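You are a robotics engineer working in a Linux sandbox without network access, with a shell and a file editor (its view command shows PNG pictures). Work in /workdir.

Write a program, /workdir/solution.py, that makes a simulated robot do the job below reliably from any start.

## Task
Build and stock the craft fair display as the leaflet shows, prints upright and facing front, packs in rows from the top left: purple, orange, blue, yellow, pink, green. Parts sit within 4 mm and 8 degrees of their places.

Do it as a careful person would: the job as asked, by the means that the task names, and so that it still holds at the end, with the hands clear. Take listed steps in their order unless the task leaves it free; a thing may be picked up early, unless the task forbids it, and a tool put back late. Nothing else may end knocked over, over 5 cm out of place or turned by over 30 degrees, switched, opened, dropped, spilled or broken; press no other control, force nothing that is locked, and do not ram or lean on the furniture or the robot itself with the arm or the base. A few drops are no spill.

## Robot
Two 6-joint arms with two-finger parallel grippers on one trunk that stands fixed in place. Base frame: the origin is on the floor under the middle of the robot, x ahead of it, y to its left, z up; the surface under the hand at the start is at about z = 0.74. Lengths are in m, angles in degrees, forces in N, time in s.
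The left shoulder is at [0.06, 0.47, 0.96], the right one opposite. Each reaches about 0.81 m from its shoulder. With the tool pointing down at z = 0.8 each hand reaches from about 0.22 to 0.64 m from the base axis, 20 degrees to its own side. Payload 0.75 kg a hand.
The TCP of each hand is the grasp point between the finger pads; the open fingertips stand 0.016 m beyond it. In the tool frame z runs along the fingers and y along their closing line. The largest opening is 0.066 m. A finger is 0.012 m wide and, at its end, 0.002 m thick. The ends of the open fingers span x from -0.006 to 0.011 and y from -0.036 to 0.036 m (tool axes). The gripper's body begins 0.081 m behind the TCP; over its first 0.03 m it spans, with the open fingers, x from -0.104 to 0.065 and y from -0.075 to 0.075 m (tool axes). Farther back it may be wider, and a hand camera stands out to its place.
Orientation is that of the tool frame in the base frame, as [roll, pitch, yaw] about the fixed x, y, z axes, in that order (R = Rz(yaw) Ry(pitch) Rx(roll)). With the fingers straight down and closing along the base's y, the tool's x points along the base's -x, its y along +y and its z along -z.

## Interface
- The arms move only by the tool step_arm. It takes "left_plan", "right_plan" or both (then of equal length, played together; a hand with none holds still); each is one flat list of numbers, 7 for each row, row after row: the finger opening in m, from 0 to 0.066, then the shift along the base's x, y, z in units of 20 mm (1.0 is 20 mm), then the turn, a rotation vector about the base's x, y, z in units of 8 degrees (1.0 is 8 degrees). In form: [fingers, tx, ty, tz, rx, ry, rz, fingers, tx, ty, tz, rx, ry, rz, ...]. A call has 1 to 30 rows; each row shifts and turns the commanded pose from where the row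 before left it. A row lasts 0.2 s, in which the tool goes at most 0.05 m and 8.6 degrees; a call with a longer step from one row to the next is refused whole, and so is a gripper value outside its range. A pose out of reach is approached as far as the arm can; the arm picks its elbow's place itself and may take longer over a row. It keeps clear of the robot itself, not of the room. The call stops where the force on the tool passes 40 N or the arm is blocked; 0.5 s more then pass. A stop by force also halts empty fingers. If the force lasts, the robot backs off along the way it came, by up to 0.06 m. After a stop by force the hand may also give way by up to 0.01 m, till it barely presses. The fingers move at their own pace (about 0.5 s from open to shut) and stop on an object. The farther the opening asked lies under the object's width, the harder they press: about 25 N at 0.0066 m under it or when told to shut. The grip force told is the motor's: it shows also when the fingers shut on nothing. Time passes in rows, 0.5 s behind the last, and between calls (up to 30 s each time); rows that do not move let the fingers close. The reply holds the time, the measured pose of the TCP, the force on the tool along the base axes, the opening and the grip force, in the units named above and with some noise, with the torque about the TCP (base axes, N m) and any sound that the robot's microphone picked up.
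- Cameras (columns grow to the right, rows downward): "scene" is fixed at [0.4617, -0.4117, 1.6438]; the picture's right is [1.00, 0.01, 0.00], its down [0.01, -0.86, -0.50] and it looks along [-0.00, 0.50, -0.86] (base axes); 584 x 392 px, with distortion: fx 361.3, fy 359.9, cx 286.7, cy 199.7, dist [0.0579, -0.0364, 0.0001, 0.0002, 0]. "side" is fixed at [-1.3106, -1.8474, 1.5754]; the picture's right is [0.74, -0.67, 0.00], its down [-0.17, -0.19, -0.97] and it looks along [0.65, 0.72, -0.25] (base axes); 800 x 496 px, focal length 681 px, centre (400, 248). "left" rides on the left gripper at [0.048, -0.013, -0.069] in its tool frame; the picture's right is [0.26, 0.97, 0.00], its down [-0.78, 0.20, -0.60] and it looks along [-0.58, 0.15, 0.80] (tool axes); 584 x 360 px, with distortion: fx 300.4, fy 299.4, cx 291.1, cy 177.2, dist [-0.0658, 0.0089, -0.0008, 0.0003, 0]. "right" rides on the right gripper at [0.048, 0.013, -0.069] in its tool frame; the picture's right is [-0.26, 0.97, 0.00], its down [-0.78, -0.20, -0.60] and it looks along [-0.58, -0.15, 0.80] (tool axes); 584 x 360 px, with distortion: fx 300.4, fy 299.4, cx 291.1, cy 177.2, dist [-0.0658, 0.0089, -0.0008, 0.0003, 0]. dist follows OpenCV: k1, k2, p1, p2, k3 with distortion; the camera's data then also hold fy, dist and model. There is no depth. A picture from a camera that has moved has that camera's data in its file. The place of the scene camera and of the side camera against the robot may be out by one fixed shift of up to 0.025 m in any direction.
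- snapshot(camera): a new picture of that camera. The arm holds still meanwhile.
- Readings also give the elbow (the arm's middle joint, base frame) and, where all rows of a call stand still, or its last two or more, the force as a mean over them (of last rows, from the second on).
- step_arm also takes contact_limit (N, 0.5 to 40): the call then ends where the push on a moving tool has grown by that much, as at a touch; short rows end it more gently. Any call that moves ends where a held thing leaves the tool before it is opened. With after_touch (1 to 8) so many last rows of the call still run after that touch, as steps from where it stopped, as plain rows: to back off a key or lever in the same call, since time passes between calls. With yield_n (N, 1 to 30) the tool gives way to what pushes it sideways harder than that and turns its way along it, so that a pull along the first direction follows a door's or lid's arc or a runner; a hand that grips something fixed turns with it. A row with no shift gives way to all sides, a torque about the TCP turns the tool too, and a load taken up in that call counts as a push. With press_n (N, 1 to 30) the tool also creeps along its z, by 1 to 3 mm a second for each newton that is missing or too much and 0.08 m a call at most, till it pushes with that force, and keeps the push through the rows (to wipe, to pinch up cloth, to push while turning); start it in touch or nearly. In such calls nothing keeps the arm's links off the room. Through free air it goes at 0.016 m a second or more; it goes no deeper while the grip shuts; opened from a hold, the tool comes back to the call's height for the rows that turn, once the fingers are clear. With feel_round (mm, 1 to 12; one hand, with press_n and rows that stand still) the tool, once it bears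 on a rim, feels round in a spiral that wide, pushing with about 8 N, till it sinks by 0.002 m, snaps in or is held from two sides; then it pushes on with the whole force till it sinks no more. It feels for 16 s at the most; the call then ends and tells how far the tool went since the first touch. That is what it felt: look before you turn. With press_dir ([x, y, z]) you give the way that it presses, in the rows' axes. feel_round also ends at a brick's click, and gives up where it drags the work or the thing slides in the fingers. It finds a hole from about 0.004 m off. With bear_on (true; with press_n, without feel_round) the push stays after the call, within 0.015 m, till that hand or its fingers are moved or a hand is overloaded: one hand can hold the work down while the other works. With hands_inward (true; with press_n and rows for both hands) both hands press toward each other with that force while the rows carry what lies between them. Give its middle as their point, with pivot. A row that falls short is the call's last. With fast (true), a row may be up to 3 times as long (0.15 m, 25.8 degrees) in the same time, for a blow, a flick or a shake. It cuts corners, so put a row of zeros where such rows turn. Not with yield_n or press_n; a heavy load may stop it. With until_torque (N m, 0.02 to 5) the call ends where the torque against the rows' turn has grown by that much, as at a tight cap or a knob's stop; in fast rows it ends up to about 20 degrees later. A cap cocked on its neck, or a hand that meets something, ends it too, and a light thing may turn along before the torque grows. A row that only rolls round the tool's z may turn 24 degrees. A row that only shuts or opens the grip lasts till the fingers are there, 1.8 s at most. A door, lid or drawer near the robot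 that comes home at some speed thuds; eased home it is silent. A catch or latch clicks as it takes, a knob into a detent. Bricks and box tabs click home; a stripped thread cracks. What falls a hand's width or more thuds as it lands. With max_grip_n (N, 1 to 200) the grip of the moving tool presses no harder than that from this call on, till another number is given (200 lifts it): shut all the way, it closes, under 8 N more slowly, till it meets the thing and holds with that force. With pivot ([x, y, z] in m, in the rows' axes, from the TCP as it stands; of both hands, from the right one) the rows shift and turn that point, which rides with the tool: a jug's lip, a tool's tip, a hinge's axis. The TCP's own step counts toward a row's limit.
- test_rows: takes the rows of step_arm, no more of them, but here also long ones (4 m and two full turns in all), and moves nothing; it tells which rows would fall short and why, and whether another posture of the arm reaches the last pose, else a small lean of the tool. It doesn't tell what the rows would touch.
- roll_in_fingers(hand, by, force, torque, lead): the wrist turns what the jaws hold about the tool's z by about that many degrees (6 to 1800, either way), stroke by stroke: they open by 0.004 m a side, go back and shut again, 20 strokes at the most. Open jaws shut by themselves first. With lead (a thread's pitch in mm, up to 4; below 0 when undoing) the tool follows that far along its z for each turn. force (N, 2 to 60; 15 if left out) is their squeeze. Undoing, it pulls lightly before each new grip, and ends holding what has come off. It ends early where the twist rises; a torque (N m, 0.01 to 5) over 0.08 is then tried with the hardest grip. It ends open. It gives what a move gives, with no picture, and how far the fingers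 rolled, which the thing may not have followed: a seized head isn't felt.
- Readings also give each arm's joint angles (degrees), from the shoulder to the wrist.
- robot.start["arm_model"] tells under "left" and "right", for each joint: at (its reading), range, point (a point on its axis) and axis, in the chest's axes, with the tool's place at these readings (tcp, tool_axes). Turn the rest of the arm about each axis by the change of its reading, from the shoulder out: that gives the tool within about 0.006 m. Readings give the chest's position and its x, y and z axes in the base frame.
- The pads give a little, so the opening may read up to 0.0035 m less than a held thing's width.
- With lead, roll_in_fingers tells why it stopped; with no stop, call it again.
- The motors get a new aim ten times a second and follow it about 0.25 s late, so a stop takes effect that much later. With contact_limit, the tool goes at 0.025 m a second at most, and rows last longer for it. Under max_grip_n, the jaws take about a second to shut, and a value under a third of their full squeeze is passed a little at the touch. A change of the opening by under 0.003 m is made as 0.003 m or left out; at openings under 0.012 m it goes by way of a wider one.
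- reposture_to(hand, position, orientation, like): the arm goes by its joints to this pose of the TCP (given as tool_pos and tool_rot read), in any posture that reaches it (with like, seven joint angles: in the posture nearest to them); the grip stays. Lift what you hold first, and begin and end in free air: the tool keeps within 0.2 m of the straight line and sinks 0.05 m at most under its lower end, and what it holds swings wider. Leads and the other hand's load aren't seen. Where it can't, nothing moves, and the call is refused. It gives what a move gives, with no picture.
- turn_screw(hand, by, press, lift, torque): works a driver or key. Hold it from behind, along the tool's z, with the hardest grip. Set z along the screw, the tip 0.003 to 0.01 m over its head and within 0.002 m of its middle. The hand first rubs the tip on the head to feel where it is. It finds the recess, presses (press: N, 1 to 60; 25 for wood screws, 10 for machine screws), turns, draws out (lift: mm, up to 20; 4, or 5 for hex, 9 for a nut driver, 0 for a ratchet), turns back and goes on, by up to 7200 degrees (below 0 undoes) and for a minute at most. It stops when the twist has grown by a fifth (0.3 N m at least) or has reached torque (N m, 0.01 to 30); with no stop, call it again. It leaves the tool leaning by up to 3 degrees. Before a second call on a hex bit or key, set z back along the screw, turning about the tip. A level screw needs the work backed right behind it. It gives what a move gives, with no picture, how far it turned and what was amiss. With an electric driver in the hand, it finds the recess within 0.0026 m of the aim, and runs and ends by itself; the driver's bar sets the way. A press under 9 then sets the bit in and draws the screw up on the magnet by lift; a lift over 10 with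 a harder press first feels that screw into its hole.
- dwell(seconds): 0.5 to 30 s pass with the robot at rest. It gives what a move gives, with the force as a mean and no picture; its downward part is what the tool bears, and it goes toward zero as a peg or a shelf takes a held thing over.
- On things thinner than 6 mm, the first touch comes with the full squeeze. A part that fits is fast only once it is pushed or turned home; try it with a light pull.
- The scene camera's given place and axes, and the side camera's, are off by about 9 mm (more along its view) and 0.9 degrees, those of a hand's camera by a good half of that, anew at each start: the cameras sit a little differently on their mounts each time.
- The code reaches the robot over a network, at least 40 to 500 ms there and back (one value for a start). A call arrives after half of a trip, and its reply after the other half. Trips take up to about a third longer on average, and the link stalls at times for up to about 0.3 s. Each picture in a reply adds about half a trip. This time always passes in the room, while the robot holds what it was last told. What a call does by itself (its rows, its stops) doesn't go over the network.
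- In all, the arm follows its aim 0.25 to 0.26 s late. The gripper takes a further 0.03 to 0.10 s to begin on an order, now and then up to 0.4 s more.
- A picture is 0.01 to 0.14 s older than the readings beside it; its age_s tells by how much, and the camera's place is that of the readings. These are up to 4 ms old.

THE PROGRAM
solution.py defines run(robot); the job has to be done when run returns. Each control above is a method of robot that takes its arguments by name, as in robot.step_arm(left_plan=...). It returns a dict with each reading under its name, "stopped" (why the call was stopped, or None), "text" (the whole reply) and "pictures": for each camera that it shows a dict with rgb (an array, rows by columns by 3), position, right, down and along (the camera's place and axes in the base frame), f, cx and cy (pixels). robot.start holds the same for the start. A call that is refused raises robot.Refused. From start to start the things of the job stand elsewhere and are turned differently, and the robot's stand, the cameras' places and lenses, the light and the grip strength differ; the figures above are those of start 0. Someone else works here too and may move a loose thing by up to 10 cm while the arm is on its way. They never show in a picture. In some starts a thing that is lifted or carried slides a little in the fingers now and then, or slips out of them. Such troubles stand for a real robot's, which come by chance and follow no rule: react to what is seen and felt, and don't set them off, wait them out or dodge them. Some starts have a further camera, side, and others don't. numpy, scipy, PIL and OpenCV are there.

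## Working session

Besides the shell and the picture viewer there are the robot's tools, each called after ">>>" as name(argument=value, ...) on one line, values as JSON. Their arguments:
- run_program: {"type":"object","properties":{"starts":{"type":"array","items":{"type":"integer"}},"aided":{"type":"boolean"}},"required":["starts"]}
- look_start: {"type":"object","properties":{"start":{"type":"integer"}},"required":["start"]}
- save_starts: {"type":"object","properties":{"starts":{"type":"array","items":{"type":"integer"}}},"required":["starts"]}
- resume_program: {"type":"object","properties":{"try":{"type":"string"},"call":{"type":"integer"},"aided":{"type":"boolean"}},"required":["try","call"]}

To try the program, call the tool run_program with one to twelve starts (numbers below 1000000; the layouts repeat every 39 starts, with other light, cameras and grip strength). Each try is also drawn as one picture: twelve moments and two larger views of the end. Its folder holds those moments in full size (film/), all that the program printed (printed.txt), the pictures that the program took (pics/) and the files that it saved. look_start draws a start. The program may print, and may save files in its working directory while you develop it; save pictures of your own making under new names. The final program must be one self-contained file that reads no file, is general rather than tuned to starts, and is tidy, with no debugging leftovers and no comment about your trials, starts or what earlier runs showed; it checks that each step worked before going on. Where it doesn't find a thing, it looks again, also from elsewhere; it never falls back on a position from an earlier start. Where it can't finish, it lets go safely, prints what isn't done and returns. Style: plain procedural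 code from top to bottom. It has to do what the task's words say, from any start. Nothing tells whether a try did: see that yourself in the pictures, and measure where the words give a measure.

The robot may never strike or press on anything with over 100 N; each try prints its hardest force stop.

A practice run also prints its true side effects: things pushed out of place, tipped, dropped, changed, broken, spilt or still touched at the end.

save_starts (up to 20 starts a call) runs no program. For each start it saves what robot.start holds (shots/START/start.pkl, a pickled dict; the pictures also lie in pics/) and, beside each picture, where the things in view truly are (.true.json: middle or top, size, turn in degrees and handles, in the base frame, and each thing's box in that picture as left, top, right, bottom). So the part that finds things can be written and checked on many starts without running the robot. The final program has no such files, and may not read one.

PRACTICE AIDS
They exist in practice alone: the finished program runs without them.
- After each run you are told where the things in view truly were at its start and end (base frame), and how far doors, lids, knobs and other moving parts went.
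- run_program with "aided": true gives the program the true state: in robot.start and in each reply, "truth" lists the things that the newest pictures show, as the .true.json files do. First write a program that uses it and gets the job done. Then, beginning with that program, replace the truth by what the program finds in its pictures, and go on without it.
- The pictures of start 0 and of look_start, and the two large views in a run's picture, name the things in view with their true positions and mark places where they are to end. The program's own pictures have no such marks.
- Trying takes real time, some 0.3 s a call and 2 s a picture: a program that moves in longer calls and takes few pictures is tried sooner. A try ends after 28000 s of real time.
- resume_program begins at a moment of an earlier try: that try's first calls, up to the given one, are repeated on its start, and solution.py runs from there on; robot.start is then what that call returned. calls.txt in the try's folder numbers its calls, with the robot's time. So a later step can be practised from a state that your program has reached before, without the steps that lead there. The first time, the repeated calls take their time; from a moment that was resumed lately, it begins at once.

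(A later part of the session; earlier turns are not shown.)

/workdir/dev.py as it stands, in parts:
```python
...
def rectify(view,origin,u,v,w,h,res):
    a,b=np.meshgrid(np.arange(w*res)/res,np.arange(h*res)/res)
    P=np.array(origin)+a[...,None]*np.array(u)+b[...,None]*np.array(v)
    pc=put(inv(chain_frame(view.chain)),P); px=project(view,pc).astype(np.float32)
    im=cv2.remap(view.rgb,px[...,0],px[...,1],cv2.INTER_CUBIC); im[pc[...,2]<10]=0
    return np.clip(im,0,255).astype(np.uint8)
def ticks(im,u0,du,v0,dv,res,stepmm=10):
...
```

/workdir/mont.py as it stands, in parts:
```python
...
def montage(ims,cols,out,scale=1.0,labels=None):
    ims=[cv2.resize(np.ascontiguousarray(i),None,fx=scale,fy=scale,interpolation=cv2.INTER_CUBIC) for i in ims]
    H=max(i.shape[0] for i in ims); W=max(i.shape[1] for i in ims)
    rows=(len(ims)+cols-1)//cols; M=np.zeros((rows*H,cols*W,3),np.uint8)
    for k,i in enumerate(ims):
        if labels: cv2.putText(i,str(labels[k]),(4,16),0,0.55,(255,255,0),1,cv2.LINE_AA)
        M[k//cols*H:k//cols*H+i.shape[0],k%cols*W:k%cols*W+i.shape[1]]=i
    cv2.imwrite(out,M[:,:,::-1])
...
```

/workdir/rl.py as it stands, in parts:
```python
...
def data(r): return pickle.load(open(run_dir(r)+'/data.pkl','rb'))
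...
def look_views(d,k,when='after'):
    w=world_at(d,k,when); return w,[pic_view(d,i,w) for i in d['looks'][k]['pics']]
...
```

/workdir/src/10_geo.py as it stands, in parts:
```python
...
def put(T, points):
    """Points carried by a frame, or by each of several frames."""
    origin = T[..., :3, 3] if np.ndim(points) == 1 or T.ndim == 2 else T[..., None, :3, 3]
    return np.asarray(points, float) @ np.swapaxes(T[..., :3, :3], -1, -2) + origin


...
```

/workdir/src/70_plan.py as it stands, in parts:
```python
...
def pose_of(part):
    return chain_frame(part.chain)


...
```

```bash
cd /workdir; awk '/DO_JOB sign/{f=1} f' runs/013_start3/log.txt | head -40 | cut -c1-185
```

```text
 201.5 DO_JOB sign real 339
 201.5 PICK_UP sign left cost 3.6 w4 p[ 0  0 40] a[ 0.   -0.71 -0.71] c[ 0.   -0.71  0.71] real 339
 207.2     play n126 l 19 at [ 85.2 373.2  97.9] miss [ 0.1  1.7 -0.2] dq [-0.14  0.07 -0.17 -0.19  0.11  0.23] w 66.1 F [0.7 1.6 2. ]
 207.2   look#27 n127 0.1s known 0.98/210 l [ 0.3 -0.   0.2  0.1 -0.   0. ]
 207.2        sign stored 0.95/85 at [ 84.9 309.9   2.    0.1   0.3   0. ] moved [-0.1 -0.1  0.   0.1  0.3  0. ] sd [0.5 0.5 0.3 0.8 0.5 0.1]
 210.0     play n128 l 6 at [ 83.4 333.8  65.2] miss [-1.8 -4.1  0.4] dq [ 0.45 -0.51  0.92  0.17 -0.62  0.01] w 15.8 F [ 1.7 -0.2  2.2]
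 211.1     play n129 l 1 at [ 83.7 338.8  63.9] miss [-1.5  0.9 -0.9] dq [-0.15 -0.18  0.62  0.19 -0.24 -0.59] w 15.8 F [-7.8 -1.1  1.2]
 212.8     play n130 l 4 at [ 86.7 319.   46.6] miss [1.6 0.2 0.9] dq [-0.03  0.21 -0.6  -0.02  0.3   0.09] w 15.8 F [-4.4  0.1  2.5]
 213.9     play n131 l 1 at [ 84.1 317.9  44.1] miss [-0.9 -0.9 -1.6] dq [ 0.07  0.06  0.29  0.18 -0.2  -0.28] w 15.8 F [10.   1.5 -4.3]
 215.3     play n132 l 2 at [ 84.1 317.9  44.6] miss [ 0.  -0.   0.5] dq [ 0.   -0.01 -0.08 -0.06  0.13  0.02] w 2.9 F [6.7 0.9 0. ]
 217.4     play n133 l 5 at [ 82.5 317.7  80.7] miss [-1.7 -0.3  0.1] dq [ 0.   -0.14  0.3  -0.    0.15  0.22] w 2.9 F [ 9.6  0.  -4.4]
 217.4 PUT_IN left w4 p[ 0 -1 39] a[ 0.   -0.71 -0.71] c[ 0.   -0.71  0.71] real 356
 224.1     play n134 l 15 at [ 61.3   7.5 227.3] miss [ 1.2 -0.2  2.7] dq [ 0.1  -0.52  0.47 -0.32 -0.8  -0.1 ] w 2.9 F [-3.7  2.2  0.5]
 224.1     play n134 r 28 at [-24.2 -37.3 192. ] miss [-2.4 -1.4 -0.4] dq [-0.04 -0.39  0.7   0.55  0.11  0.04] w 65.7 F [-5.7 -6.6  0.7]
 224.1   look#28 n136 0.3s known 0.96/742 r [-0.1  0.4 -0.   0.  -0.1 -0.1] l [ 0.1 -0.2 -0.2  0.1 -0.1  0. ]
 224.1        sign held 0.87/175 at [ 62.3  -0.5 184.7  -0.1  -0.8   0.5] moved [ 0.4  0.1 -0.1 -0.1  0.   0.1] sd [0.8 0.1 0.8 0.1 0.1 0.1] slip [-0.2 -0.2 -1.3 -0.   0.1 -0.1]
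 224.1        side 1 placed 0.84/69 at [ 0.6 85.1  2.9 -0.  -0.   0. ] moved [-0.2  0.  -0.  -0.   0.2  0.4] sd [0.7 0.7 0.5 0.6 0.5 0.5]
 224.1        side 2 placed 0.97/65 at [  0.5 -84.8   2.8   0.    0.   -0.1] moved [-0.3  0.1 -0.3 -0.2  0.5  0. ] sd [0.5 0.6 0.5 0.4 0.3 0.4]
 226.4     play n137 l 3 at [ 61.1   9.8 214.1] miss [ 0.8  1.8 -3.8] dq [-0.16  0.25  0.12 -0.08  0.06 -0.  ] w 2.9 F [-4.7  1.9 -0.9]
 227.5     play n138 l 1 at [ 60.3   7.6 212.1] miss [-0.1 -0.4  1.2] dq [-0.02  0.03 -0.19  0.21  0.14 -0.04] w 2.9 F [14.  -5.8 -0.1]
 229.0     play n139 l 3 at [ 60.7   8.1 203.7] miss [ 0.3 -0.   1.8] dq [-0.04 -0.13 -0.01  0.13 -0.05 -0.25] w 2.9 F [ 0.9 -0.7  2.7]
 231.3     play n140 l 6 at [ 60.    7.4 181.9] miss [-0.4 -0.7  1.1] dq [ 0.05 -0.01 -0.14  0.04  0.1  -0.12] w 2.9 F [ 1.3 -0.5  1.4]
 231.3   look#29 n142 0.2s known 0.93/777 r [-0.1  0.3  0.   0.  -0.1  0. ] l [ 0.1 -0.1 -0.   0.1 -0.2 -0. ]
 231.3        sign held 0.92/195 at [ 60.4  -0.2 139.    0.1  -0.2  -0.1] moved [ 0.1  0.5 -0.1  0.2 -0.   0.1] sd [0.6 0.1 0.6 0.1 0.2 0.1] slip [-0.5 -0.1 -1.5 -0.   0.1 -0.2]
 231.3        side 1 placed 0.85/59 at [ 0.6 85.   2.9  0.1 -0.1  0.2] moved [ 0.  -0.1  0.   0.1 -0.1  0.2] sd [0.7 0.7 0.5 0.6 0.6 0.5]
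 231.3        side 2 placed 0.90/72 at [  0.5 -84.8   2.7   0.1   0.1  -0. ] moved [-0.  -0.  -0.   0.1  0.   0.1] sd [0.5 0.6 0.5 0.5 0.3 0.4]
 233.3     play n143 l 2 at [ 59.4   7.4 179.6] miss [-0.9  0.1 -2.5] dq [-0.05  0.26  0.01  0.27  0.24 -0.14] w 15.8 F [-9.1  3.7 -0.1]
 235.8     play n144 l 8 at [ 61.2  69.7 242.9] miss [1.3 1.7 2.4] dq [-0.19  0.27 -1.02 -0.3   0.83  0.18] w 15.8 F [11.3 -4.7 -0.6]
 235.8   look#30 n146 0.2s known 0.95/916 r [ 0.1  0.   0.4 -0.  -0.1 -0.1] l [ 0.3  0.2  0.1  0.1 -0.1  0. ]
 235.8        sign placed 0.51/261 at [ 61.2  -1.  139.8  -2.5   0.6   0.2] moved [ 0.8 -0.8  0.8 -2.6  0.8  0.3] sd [0.2 0.5 0.3 0.2 0.1 0.1]
 235.8        side 1 placed 0.85/67 at [ 0.7 85.   2.8  0.1 -0.2  0.1] moved [ 0.   0.1 -0.   0.1 -0.1 -0.1] sd [0.6 0.6 0.5 0.3 0.3 0.5]
 235.8        side 2 placed 0.92/79 at [  0.4 -84.8   2.8   0.1  -0.    0. ] moved [-0.   0.   0.1  0.  -0.1  0.1] sd [0.6 0.6 0.6 0.5 0.3 0.4]
 235.8 SETBACK in put_in the sign does not sit right
 235.8 SETBACK in do_job the sign does not sit right
 235.8 DO_JOB sign real 381
 235.8 PICK_UP sign left cost 3.1 w4 p[ 0  0 40] a[ 0.   -0.71 -0.71] c[ 0.   -0.71  0.71] real 381
 238.1     play n147 l 3 at [ 60.7  64.2 232.2] miss [-1.3 -0.3 -0.8] dq [ 0.14 -0.41  0.85 -0.07 -0.57 -0.23] w 66.1 F [-0.1 -0.4  1.9]
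 238.1   look#31 n148 0.1s known 0.93/817 l [ 0.2  0.   0.   0.  -0.1  0.1]
 238.1        sign placed 0.76/152 at [ 61.2  -1.2 139.5  -3.3   0.6   0.3] moved [ 0.  -0.3 -0.3 -0.8 -0.   0.1] sd [0.2 0.9 0.8 1.5 0.1 0.1]
 240.8     play n149 l 5 at [ 61.3  29.  202.2] miss [-0.4 -1.5  1.7] dq [ 0.09  0.16 -0.53  0.07  0.36  0.28] w 16.0 F [-8.6  3.7 -0.1]
```

```bash
cd /workdir && OMP_NUM_THREADS=1 python rl.py 013_start3 '[28,30]' 2 1.6
```

```text
(no output)
```

View /workdir/v/m.png

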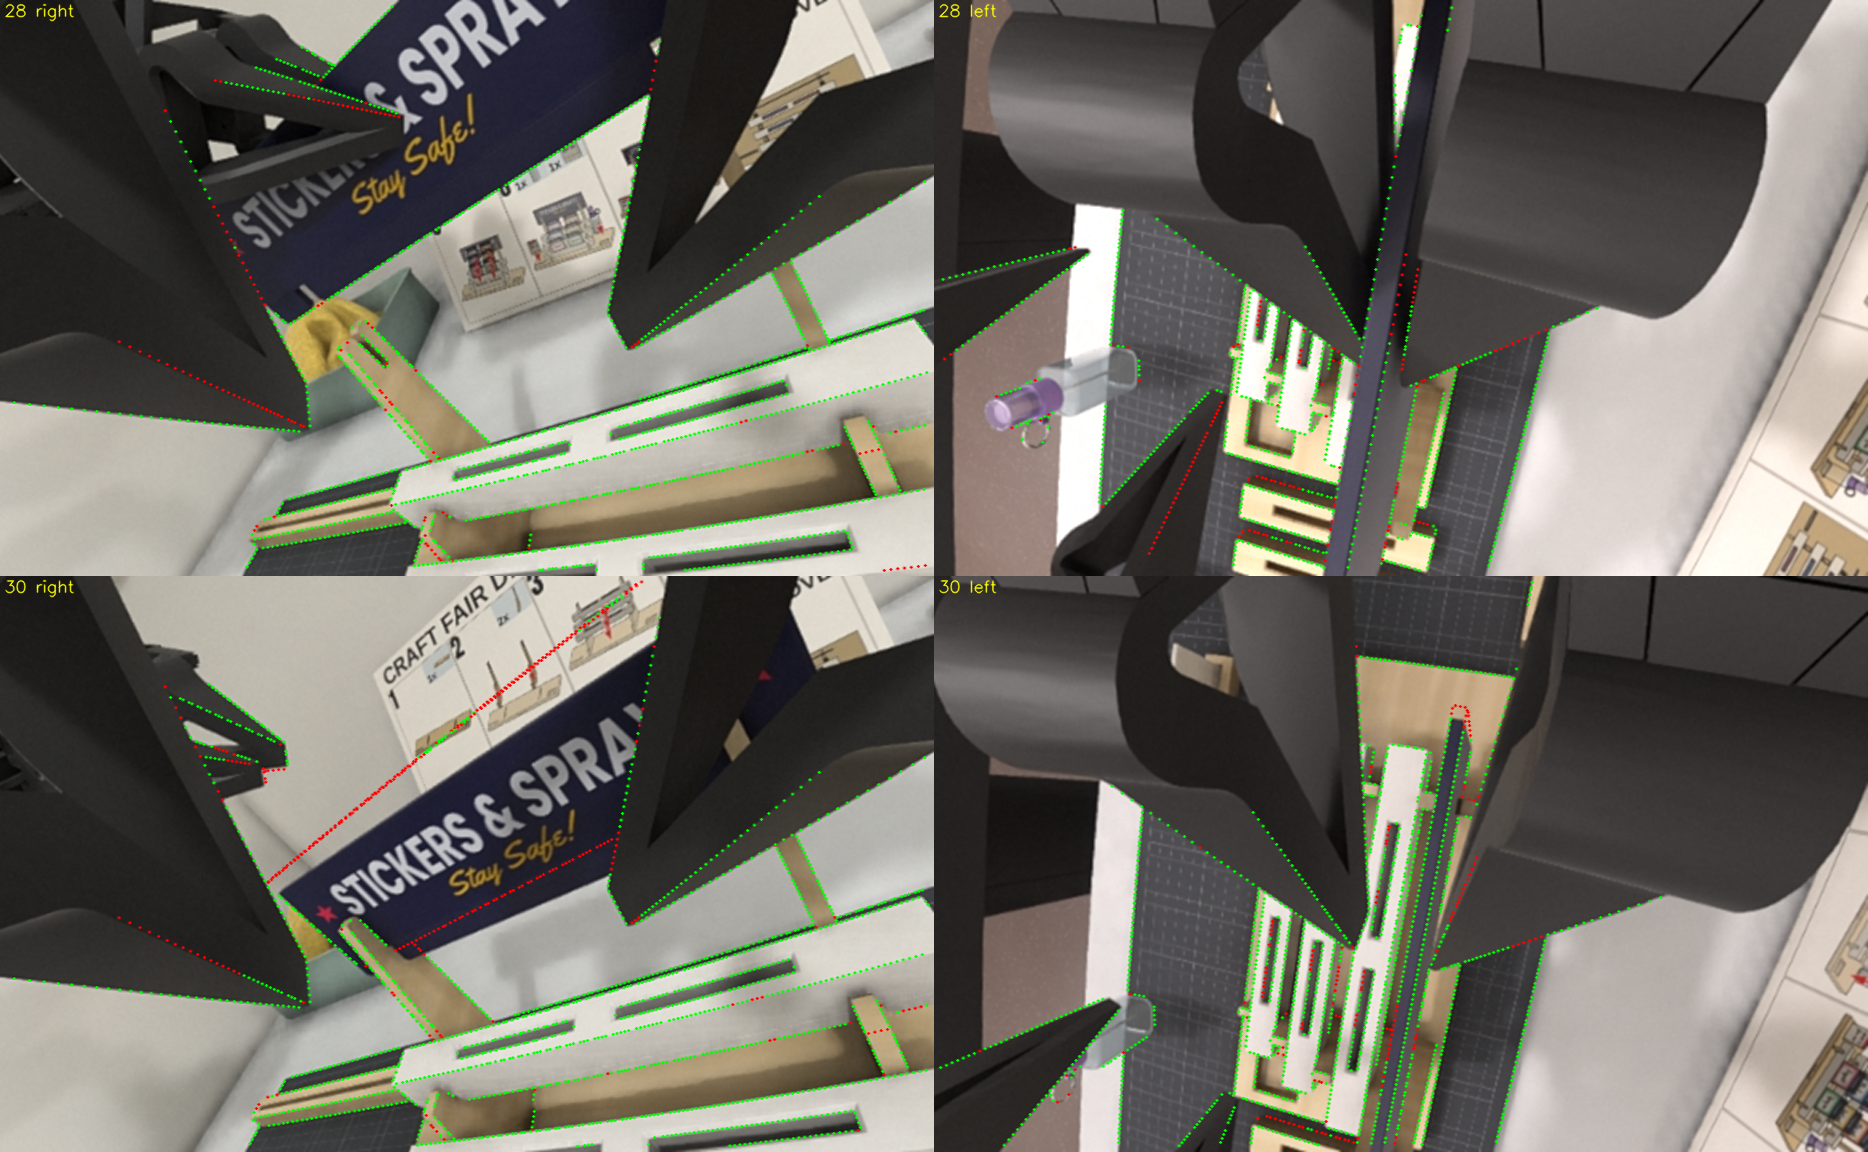

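```bash
cd /workdir && OMP_NUM_THREADS=1 python - <<'EOF'
exec(open('rl.py').read())
ims=[]
for r in ('013_start3','013_start8','013_start1','013_start0'):
  d=data(r)
  for k,L in enumerate(d['looks']):
    if L['parts'][:1]==['sign'] and len(L['arms'])==2:
        w,vs=look_views(d,k); T=pose_of(next(p for p in w.parts if p.name=='sign'))
        for y0 in (105,-65):
            im=rectify(vs[0],put(T,(-2,y0,25)),-T[:3,1],-T[:3,2],40,32,10); im=np.clip(im*1.8,0,255).astype(np.uint8); ims.append(ticks(im,y0,-1,25,-1,10,5))
        break
montage(ims,4,'v/m.png')
EOF
awk '/DO_JOB purple/{f=1} f' runs/013_start8/log.txt | grep -v "side . placed" | head -75 | cut -c1-175
```

```text
 234.3 DO_JOB purple pack real 364
 234.3 PICK_UP pack 1 right cost 12.8 w4 p[ 0 10 53] a[ 0.    0.26 -0.97] c[ 0.   -0.97 -0.26] real 364
 239.0     play n144 r 12 at [-112.4 -317.1  113.1] miss [ 2.3 -0.6 -0.1] dq [-0.1   0.08 -0.12 -0.24 -0.35 -0.15] w 65.6 F [ 5.7  3.  -2.6]
 239.0   look#31 n145 0.2s known 0.90/710 r [-0.4  0.5 -0.8  0.  -0.   0. ]
 239.0        pack 1 stored 0.93/45 at [-115.  -315.1    2.     0.4   -0.1   -0.1] moved [-0.  -0.1 -0.   0.4 -0.1 -0.1] sd [0.4 0.5 0.3 1.1 0.4 0.3]
 241.4     play n146 r 4 at [-114.1 -310.4   90. ] miss [ 1.1  0.9 -0.7] dq [ 0.06  0.28 -0.25  0.   -0.09  0.15] w 16.0 F [1.4 1.6 3.4]
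 243.2     play n147 r 4 at [-114.7 -304.5   64.3] miss [ 0.4 -0.4 -0.3] dq [-0.18  0.06  0.04  0.39 -0.08 -0.51] w 16.0 F [2.4 0.4 2.3]
 244.8     play n148 r 2 at [-114.5 -304.4   64.1] miss [ 0.2  0.2 -0.2] dq [ 0.16 -0.02  0.06 -0.36 -0.3   0.62] w 2.8 F [3.  0.  6.8]
 246.7     play n149 r 5 at [-115.4 -304.4   98.8] miss [-0.9  0.  -1.2] dq [ 0.16  0.05  0.19 -0.19 -0.23  0.38] w 2.8 F [-0.5 -0.2 -5.8]
 246.7 HAND_OVER w60 p[ 0  0 54] a[1. 0. 0.] c[-0.  0.  1.] at [ -52. -130.  152.   12.    5.  -31.] real 377
 258.5     play n151 l 50 at [-113.2 -106.2  212.3] miss [-2.3 -0.2  1. ] dq [ 0.21 -0.12  0.4  -0.76  0.48  1.4 ] w 66.0 F [-1.6  5.1  1.7]
 258.5     play n151 r 7 at [ -44.4 -134.4  214.5] miss [-0.1  0.3  0.6] dq [-0.02  0.19 -0.48  0.03  0.6   0.13] w 2.8 F [-4.6 -2.9 -0.2]
 258.5   look#32 n153 0.3s known 0.93/1014 l [ 0.8 -0.7  0.6  0.1  0.  -0.1] r [ 0.1  0.5 -0.2  0.  -0.1  0. ]
 258.5        pack 1 held 0.79/157 at [ -52.9 -129.8  151.9   11.1    5.3  -31. ] moved [-0.4  0.1 -0.4 -0.5 -0.4  0.2] sd [0.1 0.1 0.3 0.1 0.2 0.2] slip [-0.9  0.4  0.2  0.3 
 261.2     play n154 l 4 at [ -82.4 -122.3  206.7] miss [-0.6 -0.2  0.8] dq [ 0.13 -0.03 -0.09  0.33  0.16 -0.07] w 66.0 F [-2.8  6.2  1. ]
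 263.0     play n155 l 4 at [ -59.3 -136.2  202.6] miss [-0.5 -0.5  0.4] dq [ 0.11 -0.02 -0.19  0.62 -0.06 -0.38] w 66.0 F [-3.1  7.2  1.6]
 264.5     play n156 l 2 at [ -58.3 -136.5  202.1] miss [ 1.  -0.4 -0.5] dq [-0.2   0.06 -0.04 -0.47 -0.39  0.37] w 58.8 F [-3.3  5.   1.8]
 266.0     play n157 r 2 at [ -43.7 -134.9  213.8] miss [ 0.  -0.  -0.1] dq [-0.03  0.05 -0.06  0.07  0.09 -0.24] w 15.8 F [-1.8 -1.8 -0.4]
 267.8     play n158 r 4 at [ -48.1 -151.9  250.6] miss [-0.7 -0.8  2.6] dq [-0.03 -0.56  0.48  0.11 -0.34 -0.19] w 15.8 F [ 5.2  3.3 -1.6]
 267.8 PUT_IN left w60 p[-1  0 55] a[ 1.  0. -0.] c[0. 0. 1.] real 404
 272.6     play n159 l 7 at [ 19.6  39.5 157.7] miss [ 0.5  0.1 -2.2] dq [-0.06  0.4  -0.14 -0.22  0.18  0.33] w 58.8 F [ 0.8 -1.1  2.5]
 272.6     play n159 r 17 at [-35.5 -82.5 161.4] miss [-0.5  0.  -0.4] dq [-0.05 -0.11  0.24  0.26 -0.28 -0.3 ] w 65.6 F [-5.  -7.4  1.3]
 272.6   look#33 n161 0.3s known 0.79/610 r [-0.4  0.6  0.1 -0.  -0.1  0.1] l [ 0.2 -0.6  0.7  0.1 -0.1  0.1]
 272.6        pack 1 held 0.92/184 at [ 28.6  40.4 106.5   0.3   0.8   0.1] moved [-0.6  0.9 -0.3  0.3  0.9  0.1] sd [0.1 0.1 0.2 0.3 0.2 0.2] slip [-1.2  0.1  0.1  0.  -0.6  
 272.6        shelf 2 placed 0.85/274 at [29.  -0.4 68.4  0.5 -0.3  0.4] moved [ 0.3  0.1 -0.4  0.3 -0.3  0.3] sd [0.2 0.4 0.3 0.4 0.3 0.3]
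 274.9     play n162 l 2 at [ 19.9  38.7 153.9] miss [ 0.3 -0.8  0.6] dq [-0.03 -0.12  0.01 -0.17 -0.29 -0.07] w 58.8 F [-2.8  4.3  2. ]
 276.3     play n163 l 2 at [ 20.3  39.4 146.5] miss [ 0.7 -0.1  0.2] dq [-0.04  0.16 -0.25  0.    0.14 -0.27] w 58.8 F [-2.2  4.4  4. ]
 277.8     play n164 l 3 at [ 20.2  39.1 140.5] miss [ 0.6 -0.4  3.2] dq [-0.04 -0.28 -0.07 -0.05 -0.01 -0.17] w 58.8 F [-2.6  2.9  1.5]
 280.6     play n165 l 9 at [ 19.5  39.3 135.6] miss [-0.1 -0.3 -0.7] dq [ 0.01 -0.05  0.06  0.05 -0.28  0.19] w 58.8 F [-3.6  5.3  2.4]
 281.9     play n166 l 2 at [ 19.7  39.4 128.7] miss [ 0.  -0.2  0.4] dq [ 0.02 -0.13 -0.04  0.26 -0.21 -0.12] w 58.8 F [-2.8  4.6  2.9]
 281.9   look#34 n168 0.2s known 0.75/703 r [-0.3  0.5 -0.3  0.1 -0.1  0.1] l [-0.4 -0.4  0.6  0.1  0.3  0.5]
 281.9        pack 1 held 0.94/127 at [29.7 40.1 76.8  0.3 -0.3 -0.3] moved [ 1.2  0.9 -0.6  0.4 -0.5 -0.4] sd [0.1 0.1 0.2 0.4 0.6 0.2] slip [-1.4  0.   0.2 -0.5 -0.4  0.1]
 281.9        shelf 2 placed 0.83/232 at [29.4  0.2 67.9  0.3 -0.8  0.1] moved [ 0.3  0.6 -0.5 -0.2 -0.5 -0.2] sd [0.2 0.3 0.3 0.4 0.3 0.3]
 284.2     play n169 l 2 at [ 19.9  37.7 130. ] miss [-0.1 -1.9  1.2] dq [ 0.01  0.05 -0.01 -0.75  0.1   0.57] w 66.0 F [-1.4  1.6  2.5]
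 285.9     play n170 l 4 at [-16.8  37.9 132.5] miss [ 1.3 -0.1  3. ] dq [-0.16 -0.28 -0.04 -0.23 -0.05  0.2 ] w 66.0 F [ 3.4 -6.1 -5.5]
 285.9   look#35 n172 0.3s known 0.74/934 r [-0.3  0.4 -0.8  0.  -0.1  0.1] l [-0.1 -0.5  0.6  0.1 -0.2  0.1]
 285.9        pack 1 placed 0.97/120 at [29.8 39.4 76.3 -0.3 -0.3 -1. ] moved [ 0.  -0.7 -0.5 -0.6 -0.1 -0.7] sd [0.5 0.2 0.2 0.2 0.7 0.4]
 285.9        shelf 2 placed 0.89/244 at [29.3 -0.2 68.4  0.  -0.6 -0.1] moved [-0.1 -0.3  0.4 -0.3  0.2 -0.2] sd [0.3 0.4 0.3 0.4 0.4 0.4]
 285.9 SETBACK in put_in the pack 1 does not sit right
 285.9 SETBACK in do_job the pack 1 does not sit right
 285.9 DO_JOB purple pack real 436
 285.9 PICK_UP pack 1 left cost 6.3 w60 p[ 0  0 54] a[ 0.26  0.   -0.97] c[-0.97  0.   -0.26] real 436
 299.0     play n174 l 46 at [ 16.2  38.6 190.7] miss [-0.7 -0.6  2. ] dq [-0.04 -0.34  0.22  0.38 -0.19 -0.54] w 66.0 F [ 2.  -1.2  2. ]
 299.0     play n174 r 13 at [-127.5 -461.3  346.7] miss [0.9 0.8 0. ] dq [ 0.15  0.32 -0.33 -0.08  0.21  0.45] w 65.6 F [3.9 1.5 1.7]
 299.0   look#36 n175 0.1s known 0.70/566 l [ 0.3  0.1 -0.2  0.  -0.   0.1]
 299.0        pack 1 placed 0.95/62 at [30.3 39.3 76.8 -0.1 -1.3 -0.3] moved [ 0.6 -0.1  0.4  0.2 -1.   0.7] sd [0.5 0.3 0.5 0.5 0.6 0.4]
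 301.1     play n176 l 4 at [ 22.9  37.7 165.4] miss [ 0.3 -1.7 -1. ] dq [-0.07  0.3  -0.39  0.54 -0.06 -0.27] w 66.0 F [ 1.4 -1.7  2.3]
 302.3     play n177 l 1 at [ 22.2  40.5 162.9] miss [-0.4  1.  -3.4] dq [-0.08  0.32 -0.02  0.11  0.22 -0.23] w 66.0 F [ 1.  -1.  -3.4]
 303.9     play n178 l 3 at [ 30.2  38.9 140.1] miss [ 0.  -0.4 -0.4] dq [-0.01  0.18 -0.29  0.13  0.2  -0.32] w 66.0 F [-3.2  2.2  1.2]
 305.9     play n179 l 2 at [ 30.9  37.5 140.4] miss [ 0.6 -1.5  0.3] dq [ 0.1  -0.02  0.06 -0.16 -0.47  0.63] w 58.8 F [-0.4 -1.4  6.2]
 307.8     play n180 l 5 at [ 30.8  37.4 179. ] miss [-0.  -0.1  2.5] dq [-0.06 -0.41  0.3   0.19 -0.27 -0.21] w 58.8 F [ 0.8 -0.4 -3.7]
 307.8 PUT_IN left w60 p[ 1  0 54] a[ 0.26  0.   -0.96] c[-0.96  0.   -0.26] real 460
 311.9     play n181 l 2 at [ 31.5  39.4 172.7] miss [ 0.2 -0.4  0. ] dq [ 0.16  0.28 -0.49 -0.43  0.38  0.57] w 58.8 F [-7.3  7.6 -1.2]
 311.9     play n181 r 15 at [-125.7    2.   228.8] miss [-0.4 -0.7 -0.2] dq [-0.16  0.12 -0.4  -0.2   1.03  0.07] w 65.6 F [-4.6 -6.3  0.3]
 311.9   look#37 n183 0.3s known 0.83/833 r [-0.2  0.2 -0.3 -0.   0.   0.1] l [ 0.3  0.2  0.3  0.1 -0.1  0.1]
 311.9        pack 1 held 0.98/185 at [ 29.7  40.4 108.6   0.8   0.5   0.4] moved [ 0.   0.7 -0.5  0.5  0.6 -0.1] sd [0.1 0.1 0.2 0.2 0.1 0.2] slip [-0.   0.1  0.  -0.6  1.   
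 311.9        shelf 2 placed 0.78/221 at [29.2 -0.6 68.4  0.1 -0.6  0.1] moved [-0.1 -0.5 -0.   0.1 -0.   0.1] sd [0.3 0.2 0.3 0.3 0.5 0.2]
 314.2     play n184 l 2 at [ 30.4  39.1 166.1] miss [ 0.2 -0.3  0.4] dq [ 0.02 -0.31  0.56 -0.08 -0.65  0.12] w 58.8 F [10.1 -9.7 -0.3]
 315.6     play n185 l 2 at [ 30.3  38.8 158.6] miss [ 0.  -0.6 -0.1] dq [ 0.   -0.12  0.26  0.09 -0.4  -0.04] w 58.8 F [ 0.3 -2.1  2.7]
 317.1     play n186 l 3 at [ 30.2  39.4 151.1] miss [-0.   0.   1.4] dq [-0.01  0.   -0.28  0.06  0.33  0.1 ] w 58.8 F [ 1.1 -2.   2.8]
 318.7     play n187 l 3 at [ 30.9  38.9 141.5] miss [ 0.7 -0.5  0.8] dq [-0.02  0.26 -0.65  0.05  0.45  0.09] w 58.8 F [ 0.8 -1.2  2.9]
 318.7   look#38 n189 0.2s known 0.85/803 r [-0.4  0.5 -0.4 -0.   0.  -0. ] l [ 0.4  0.   0.4 -0.1 -0.1  0.1]
 318.7        pack 1 held 0.93/108 at [29.6 38.9 77.2  0.1 -0.2  0.3] moved [-0.1  0.1 -0.6  0.1 -0.2  0.1] sd [0.1 0.1 0.2 0.3 0.5 0.3] slip [ 0.  -0.   0.1 -0.7  0.8  0. ]
 318.7        shelf 2 placed 0.84/298 at [29.1 -0.6 68.6  0.  -1.1  0.1] moved [-0.1  0.1  0.2 -0.1 -0.5  0. ] sd [0.2 0.2 0.3 0.3 0.3 0.2]
 321.0     play n190 l 2 at [ 30.6  40.3 137.9] miss [-0.1  1.3 -3.2] dq [-0.    0.04  0.55 -0.29 -0.41  0.03] w 66.0 F [ 2.2 -2.   1.3]
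 322.8     play n191 l 4 at [ 20.2  41.9 174.1] miss [-0.   1.5 -0.4] dq [-0.08 -0.05  0.14 -0.08  0.14  0.11] w 66.0 F [ 1.9 -1.8 -3.6]
 322.8   look#39 n193 0.3s known 0.78/944 r [-0.1  0.1 -0.4  0.   0.1  0.1] l [ 0.1  0.1 -0.  -0.  -0.1  0. ]
 322.8        pack 1 placed 0.89/106 at [30.1 39.4 76.8 -0.2 -2.   0. ] moved [ 0.4  0.5 -0.4 -0.3 -1.9 -0.2] sd [0.4 0.3 0.3 0.4 0.5 0.3]
 322.8        shelf 2 placed 0.84/242 at [29.  -0.7 68.8 -0.1 -1.5  0. ] moved [-0.1 -0.1  0.2 -0.1 -0.4 -0.1] sd [0.3 0.2 0.4 0.3 0.4 0.2]
 322.8 DO_JOB orange pack real 484
 322.8 PICK_UP pack 4 right cost 13.5 w4 p[ 0 10 53] a[ 0.    0.26 -0.97] c[0.   0.97 0.26] real 484
 328.6     play n194 r 17 at [ -18.1 -400.5  110. ] miss [ 2.1  1.4 -0.9] dq [ 0.04  0.27 -0.19  0.35 -0.41 -0.39] w 65.6 F [-0.2  0.2  1.3]
 328.6   look#40 n195 0.1s known 0.96/296 r [-0.8 -0.2 -0.3  0.2  0.1  0. ]
 328.6        pack 4 stored 0.82/50 at [ -20.2 -392.9    2.    -1.     0.4    0. ] moved [-0.2  0.1  0.  -1.   0.4  0. ] sd [0.5 0.5 0.3 0.6 0.4 0.3]
 331.0     play n196 r 3 at [ -19.5 -394.2   89.2] miss [0.  0.1 0.4] dq [ 0.02 -0.18  0.24  0.07 -0.35 -0.05] w 16.4 F [ 1.7 -0.5  2.6]
```

View /workdir/v/m.png

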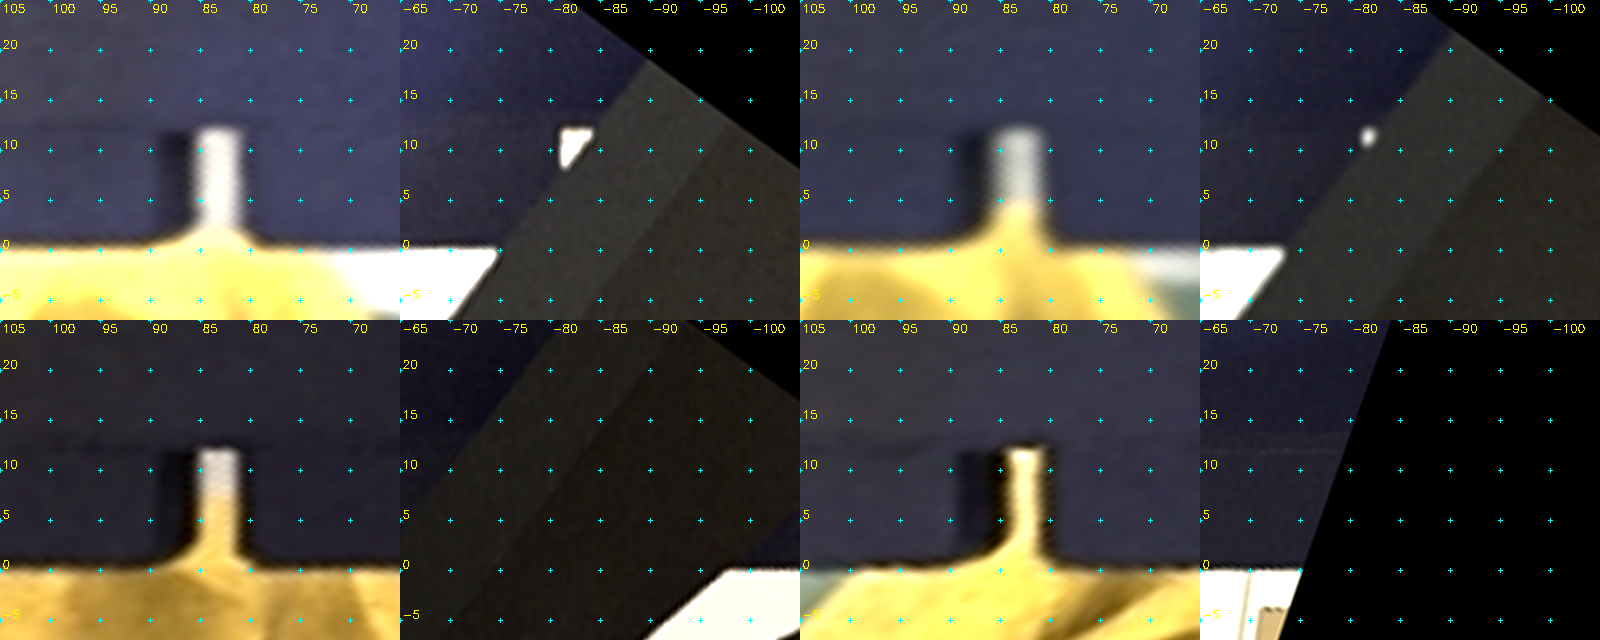

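```bash
cd /workdir; ls; wc -l src/*.py
```

```text
a1.py
a2.py
b1.py
b2.py
ba.py
build.py
c1.py
cams1.pkl
cams2.pkl
dev.py
e1.py
e2.py
e3.py
e4.py
e5.py
f1.py
f2.py
finger.pkl
g1.pkl
g1.py
g2.py
kin0.py
lay.pkl
lay.py
lay2.py
lib0.py
m1.py
m2.py
m3.py
m4.py
m5.py
m6.py
m7.py
mont.py
o1.txt
o2.txt
p1.py
pics
rl.py
runs
s1.py
shots
solution.py
src
start0
t1.py
t2.py
t3.py
tail.py
up.py
v
x_body.py
   75 src/10_geo.py
  154 src/20_shape.py
  196 src/30_kit.py
  227 src/40_fit.py
  220 src/50_arm.py
  147 src/60_look.py
  339 src/70_plan.py
  195 src/80_skill.py
  122 src/90_run.py
 1675 total
```

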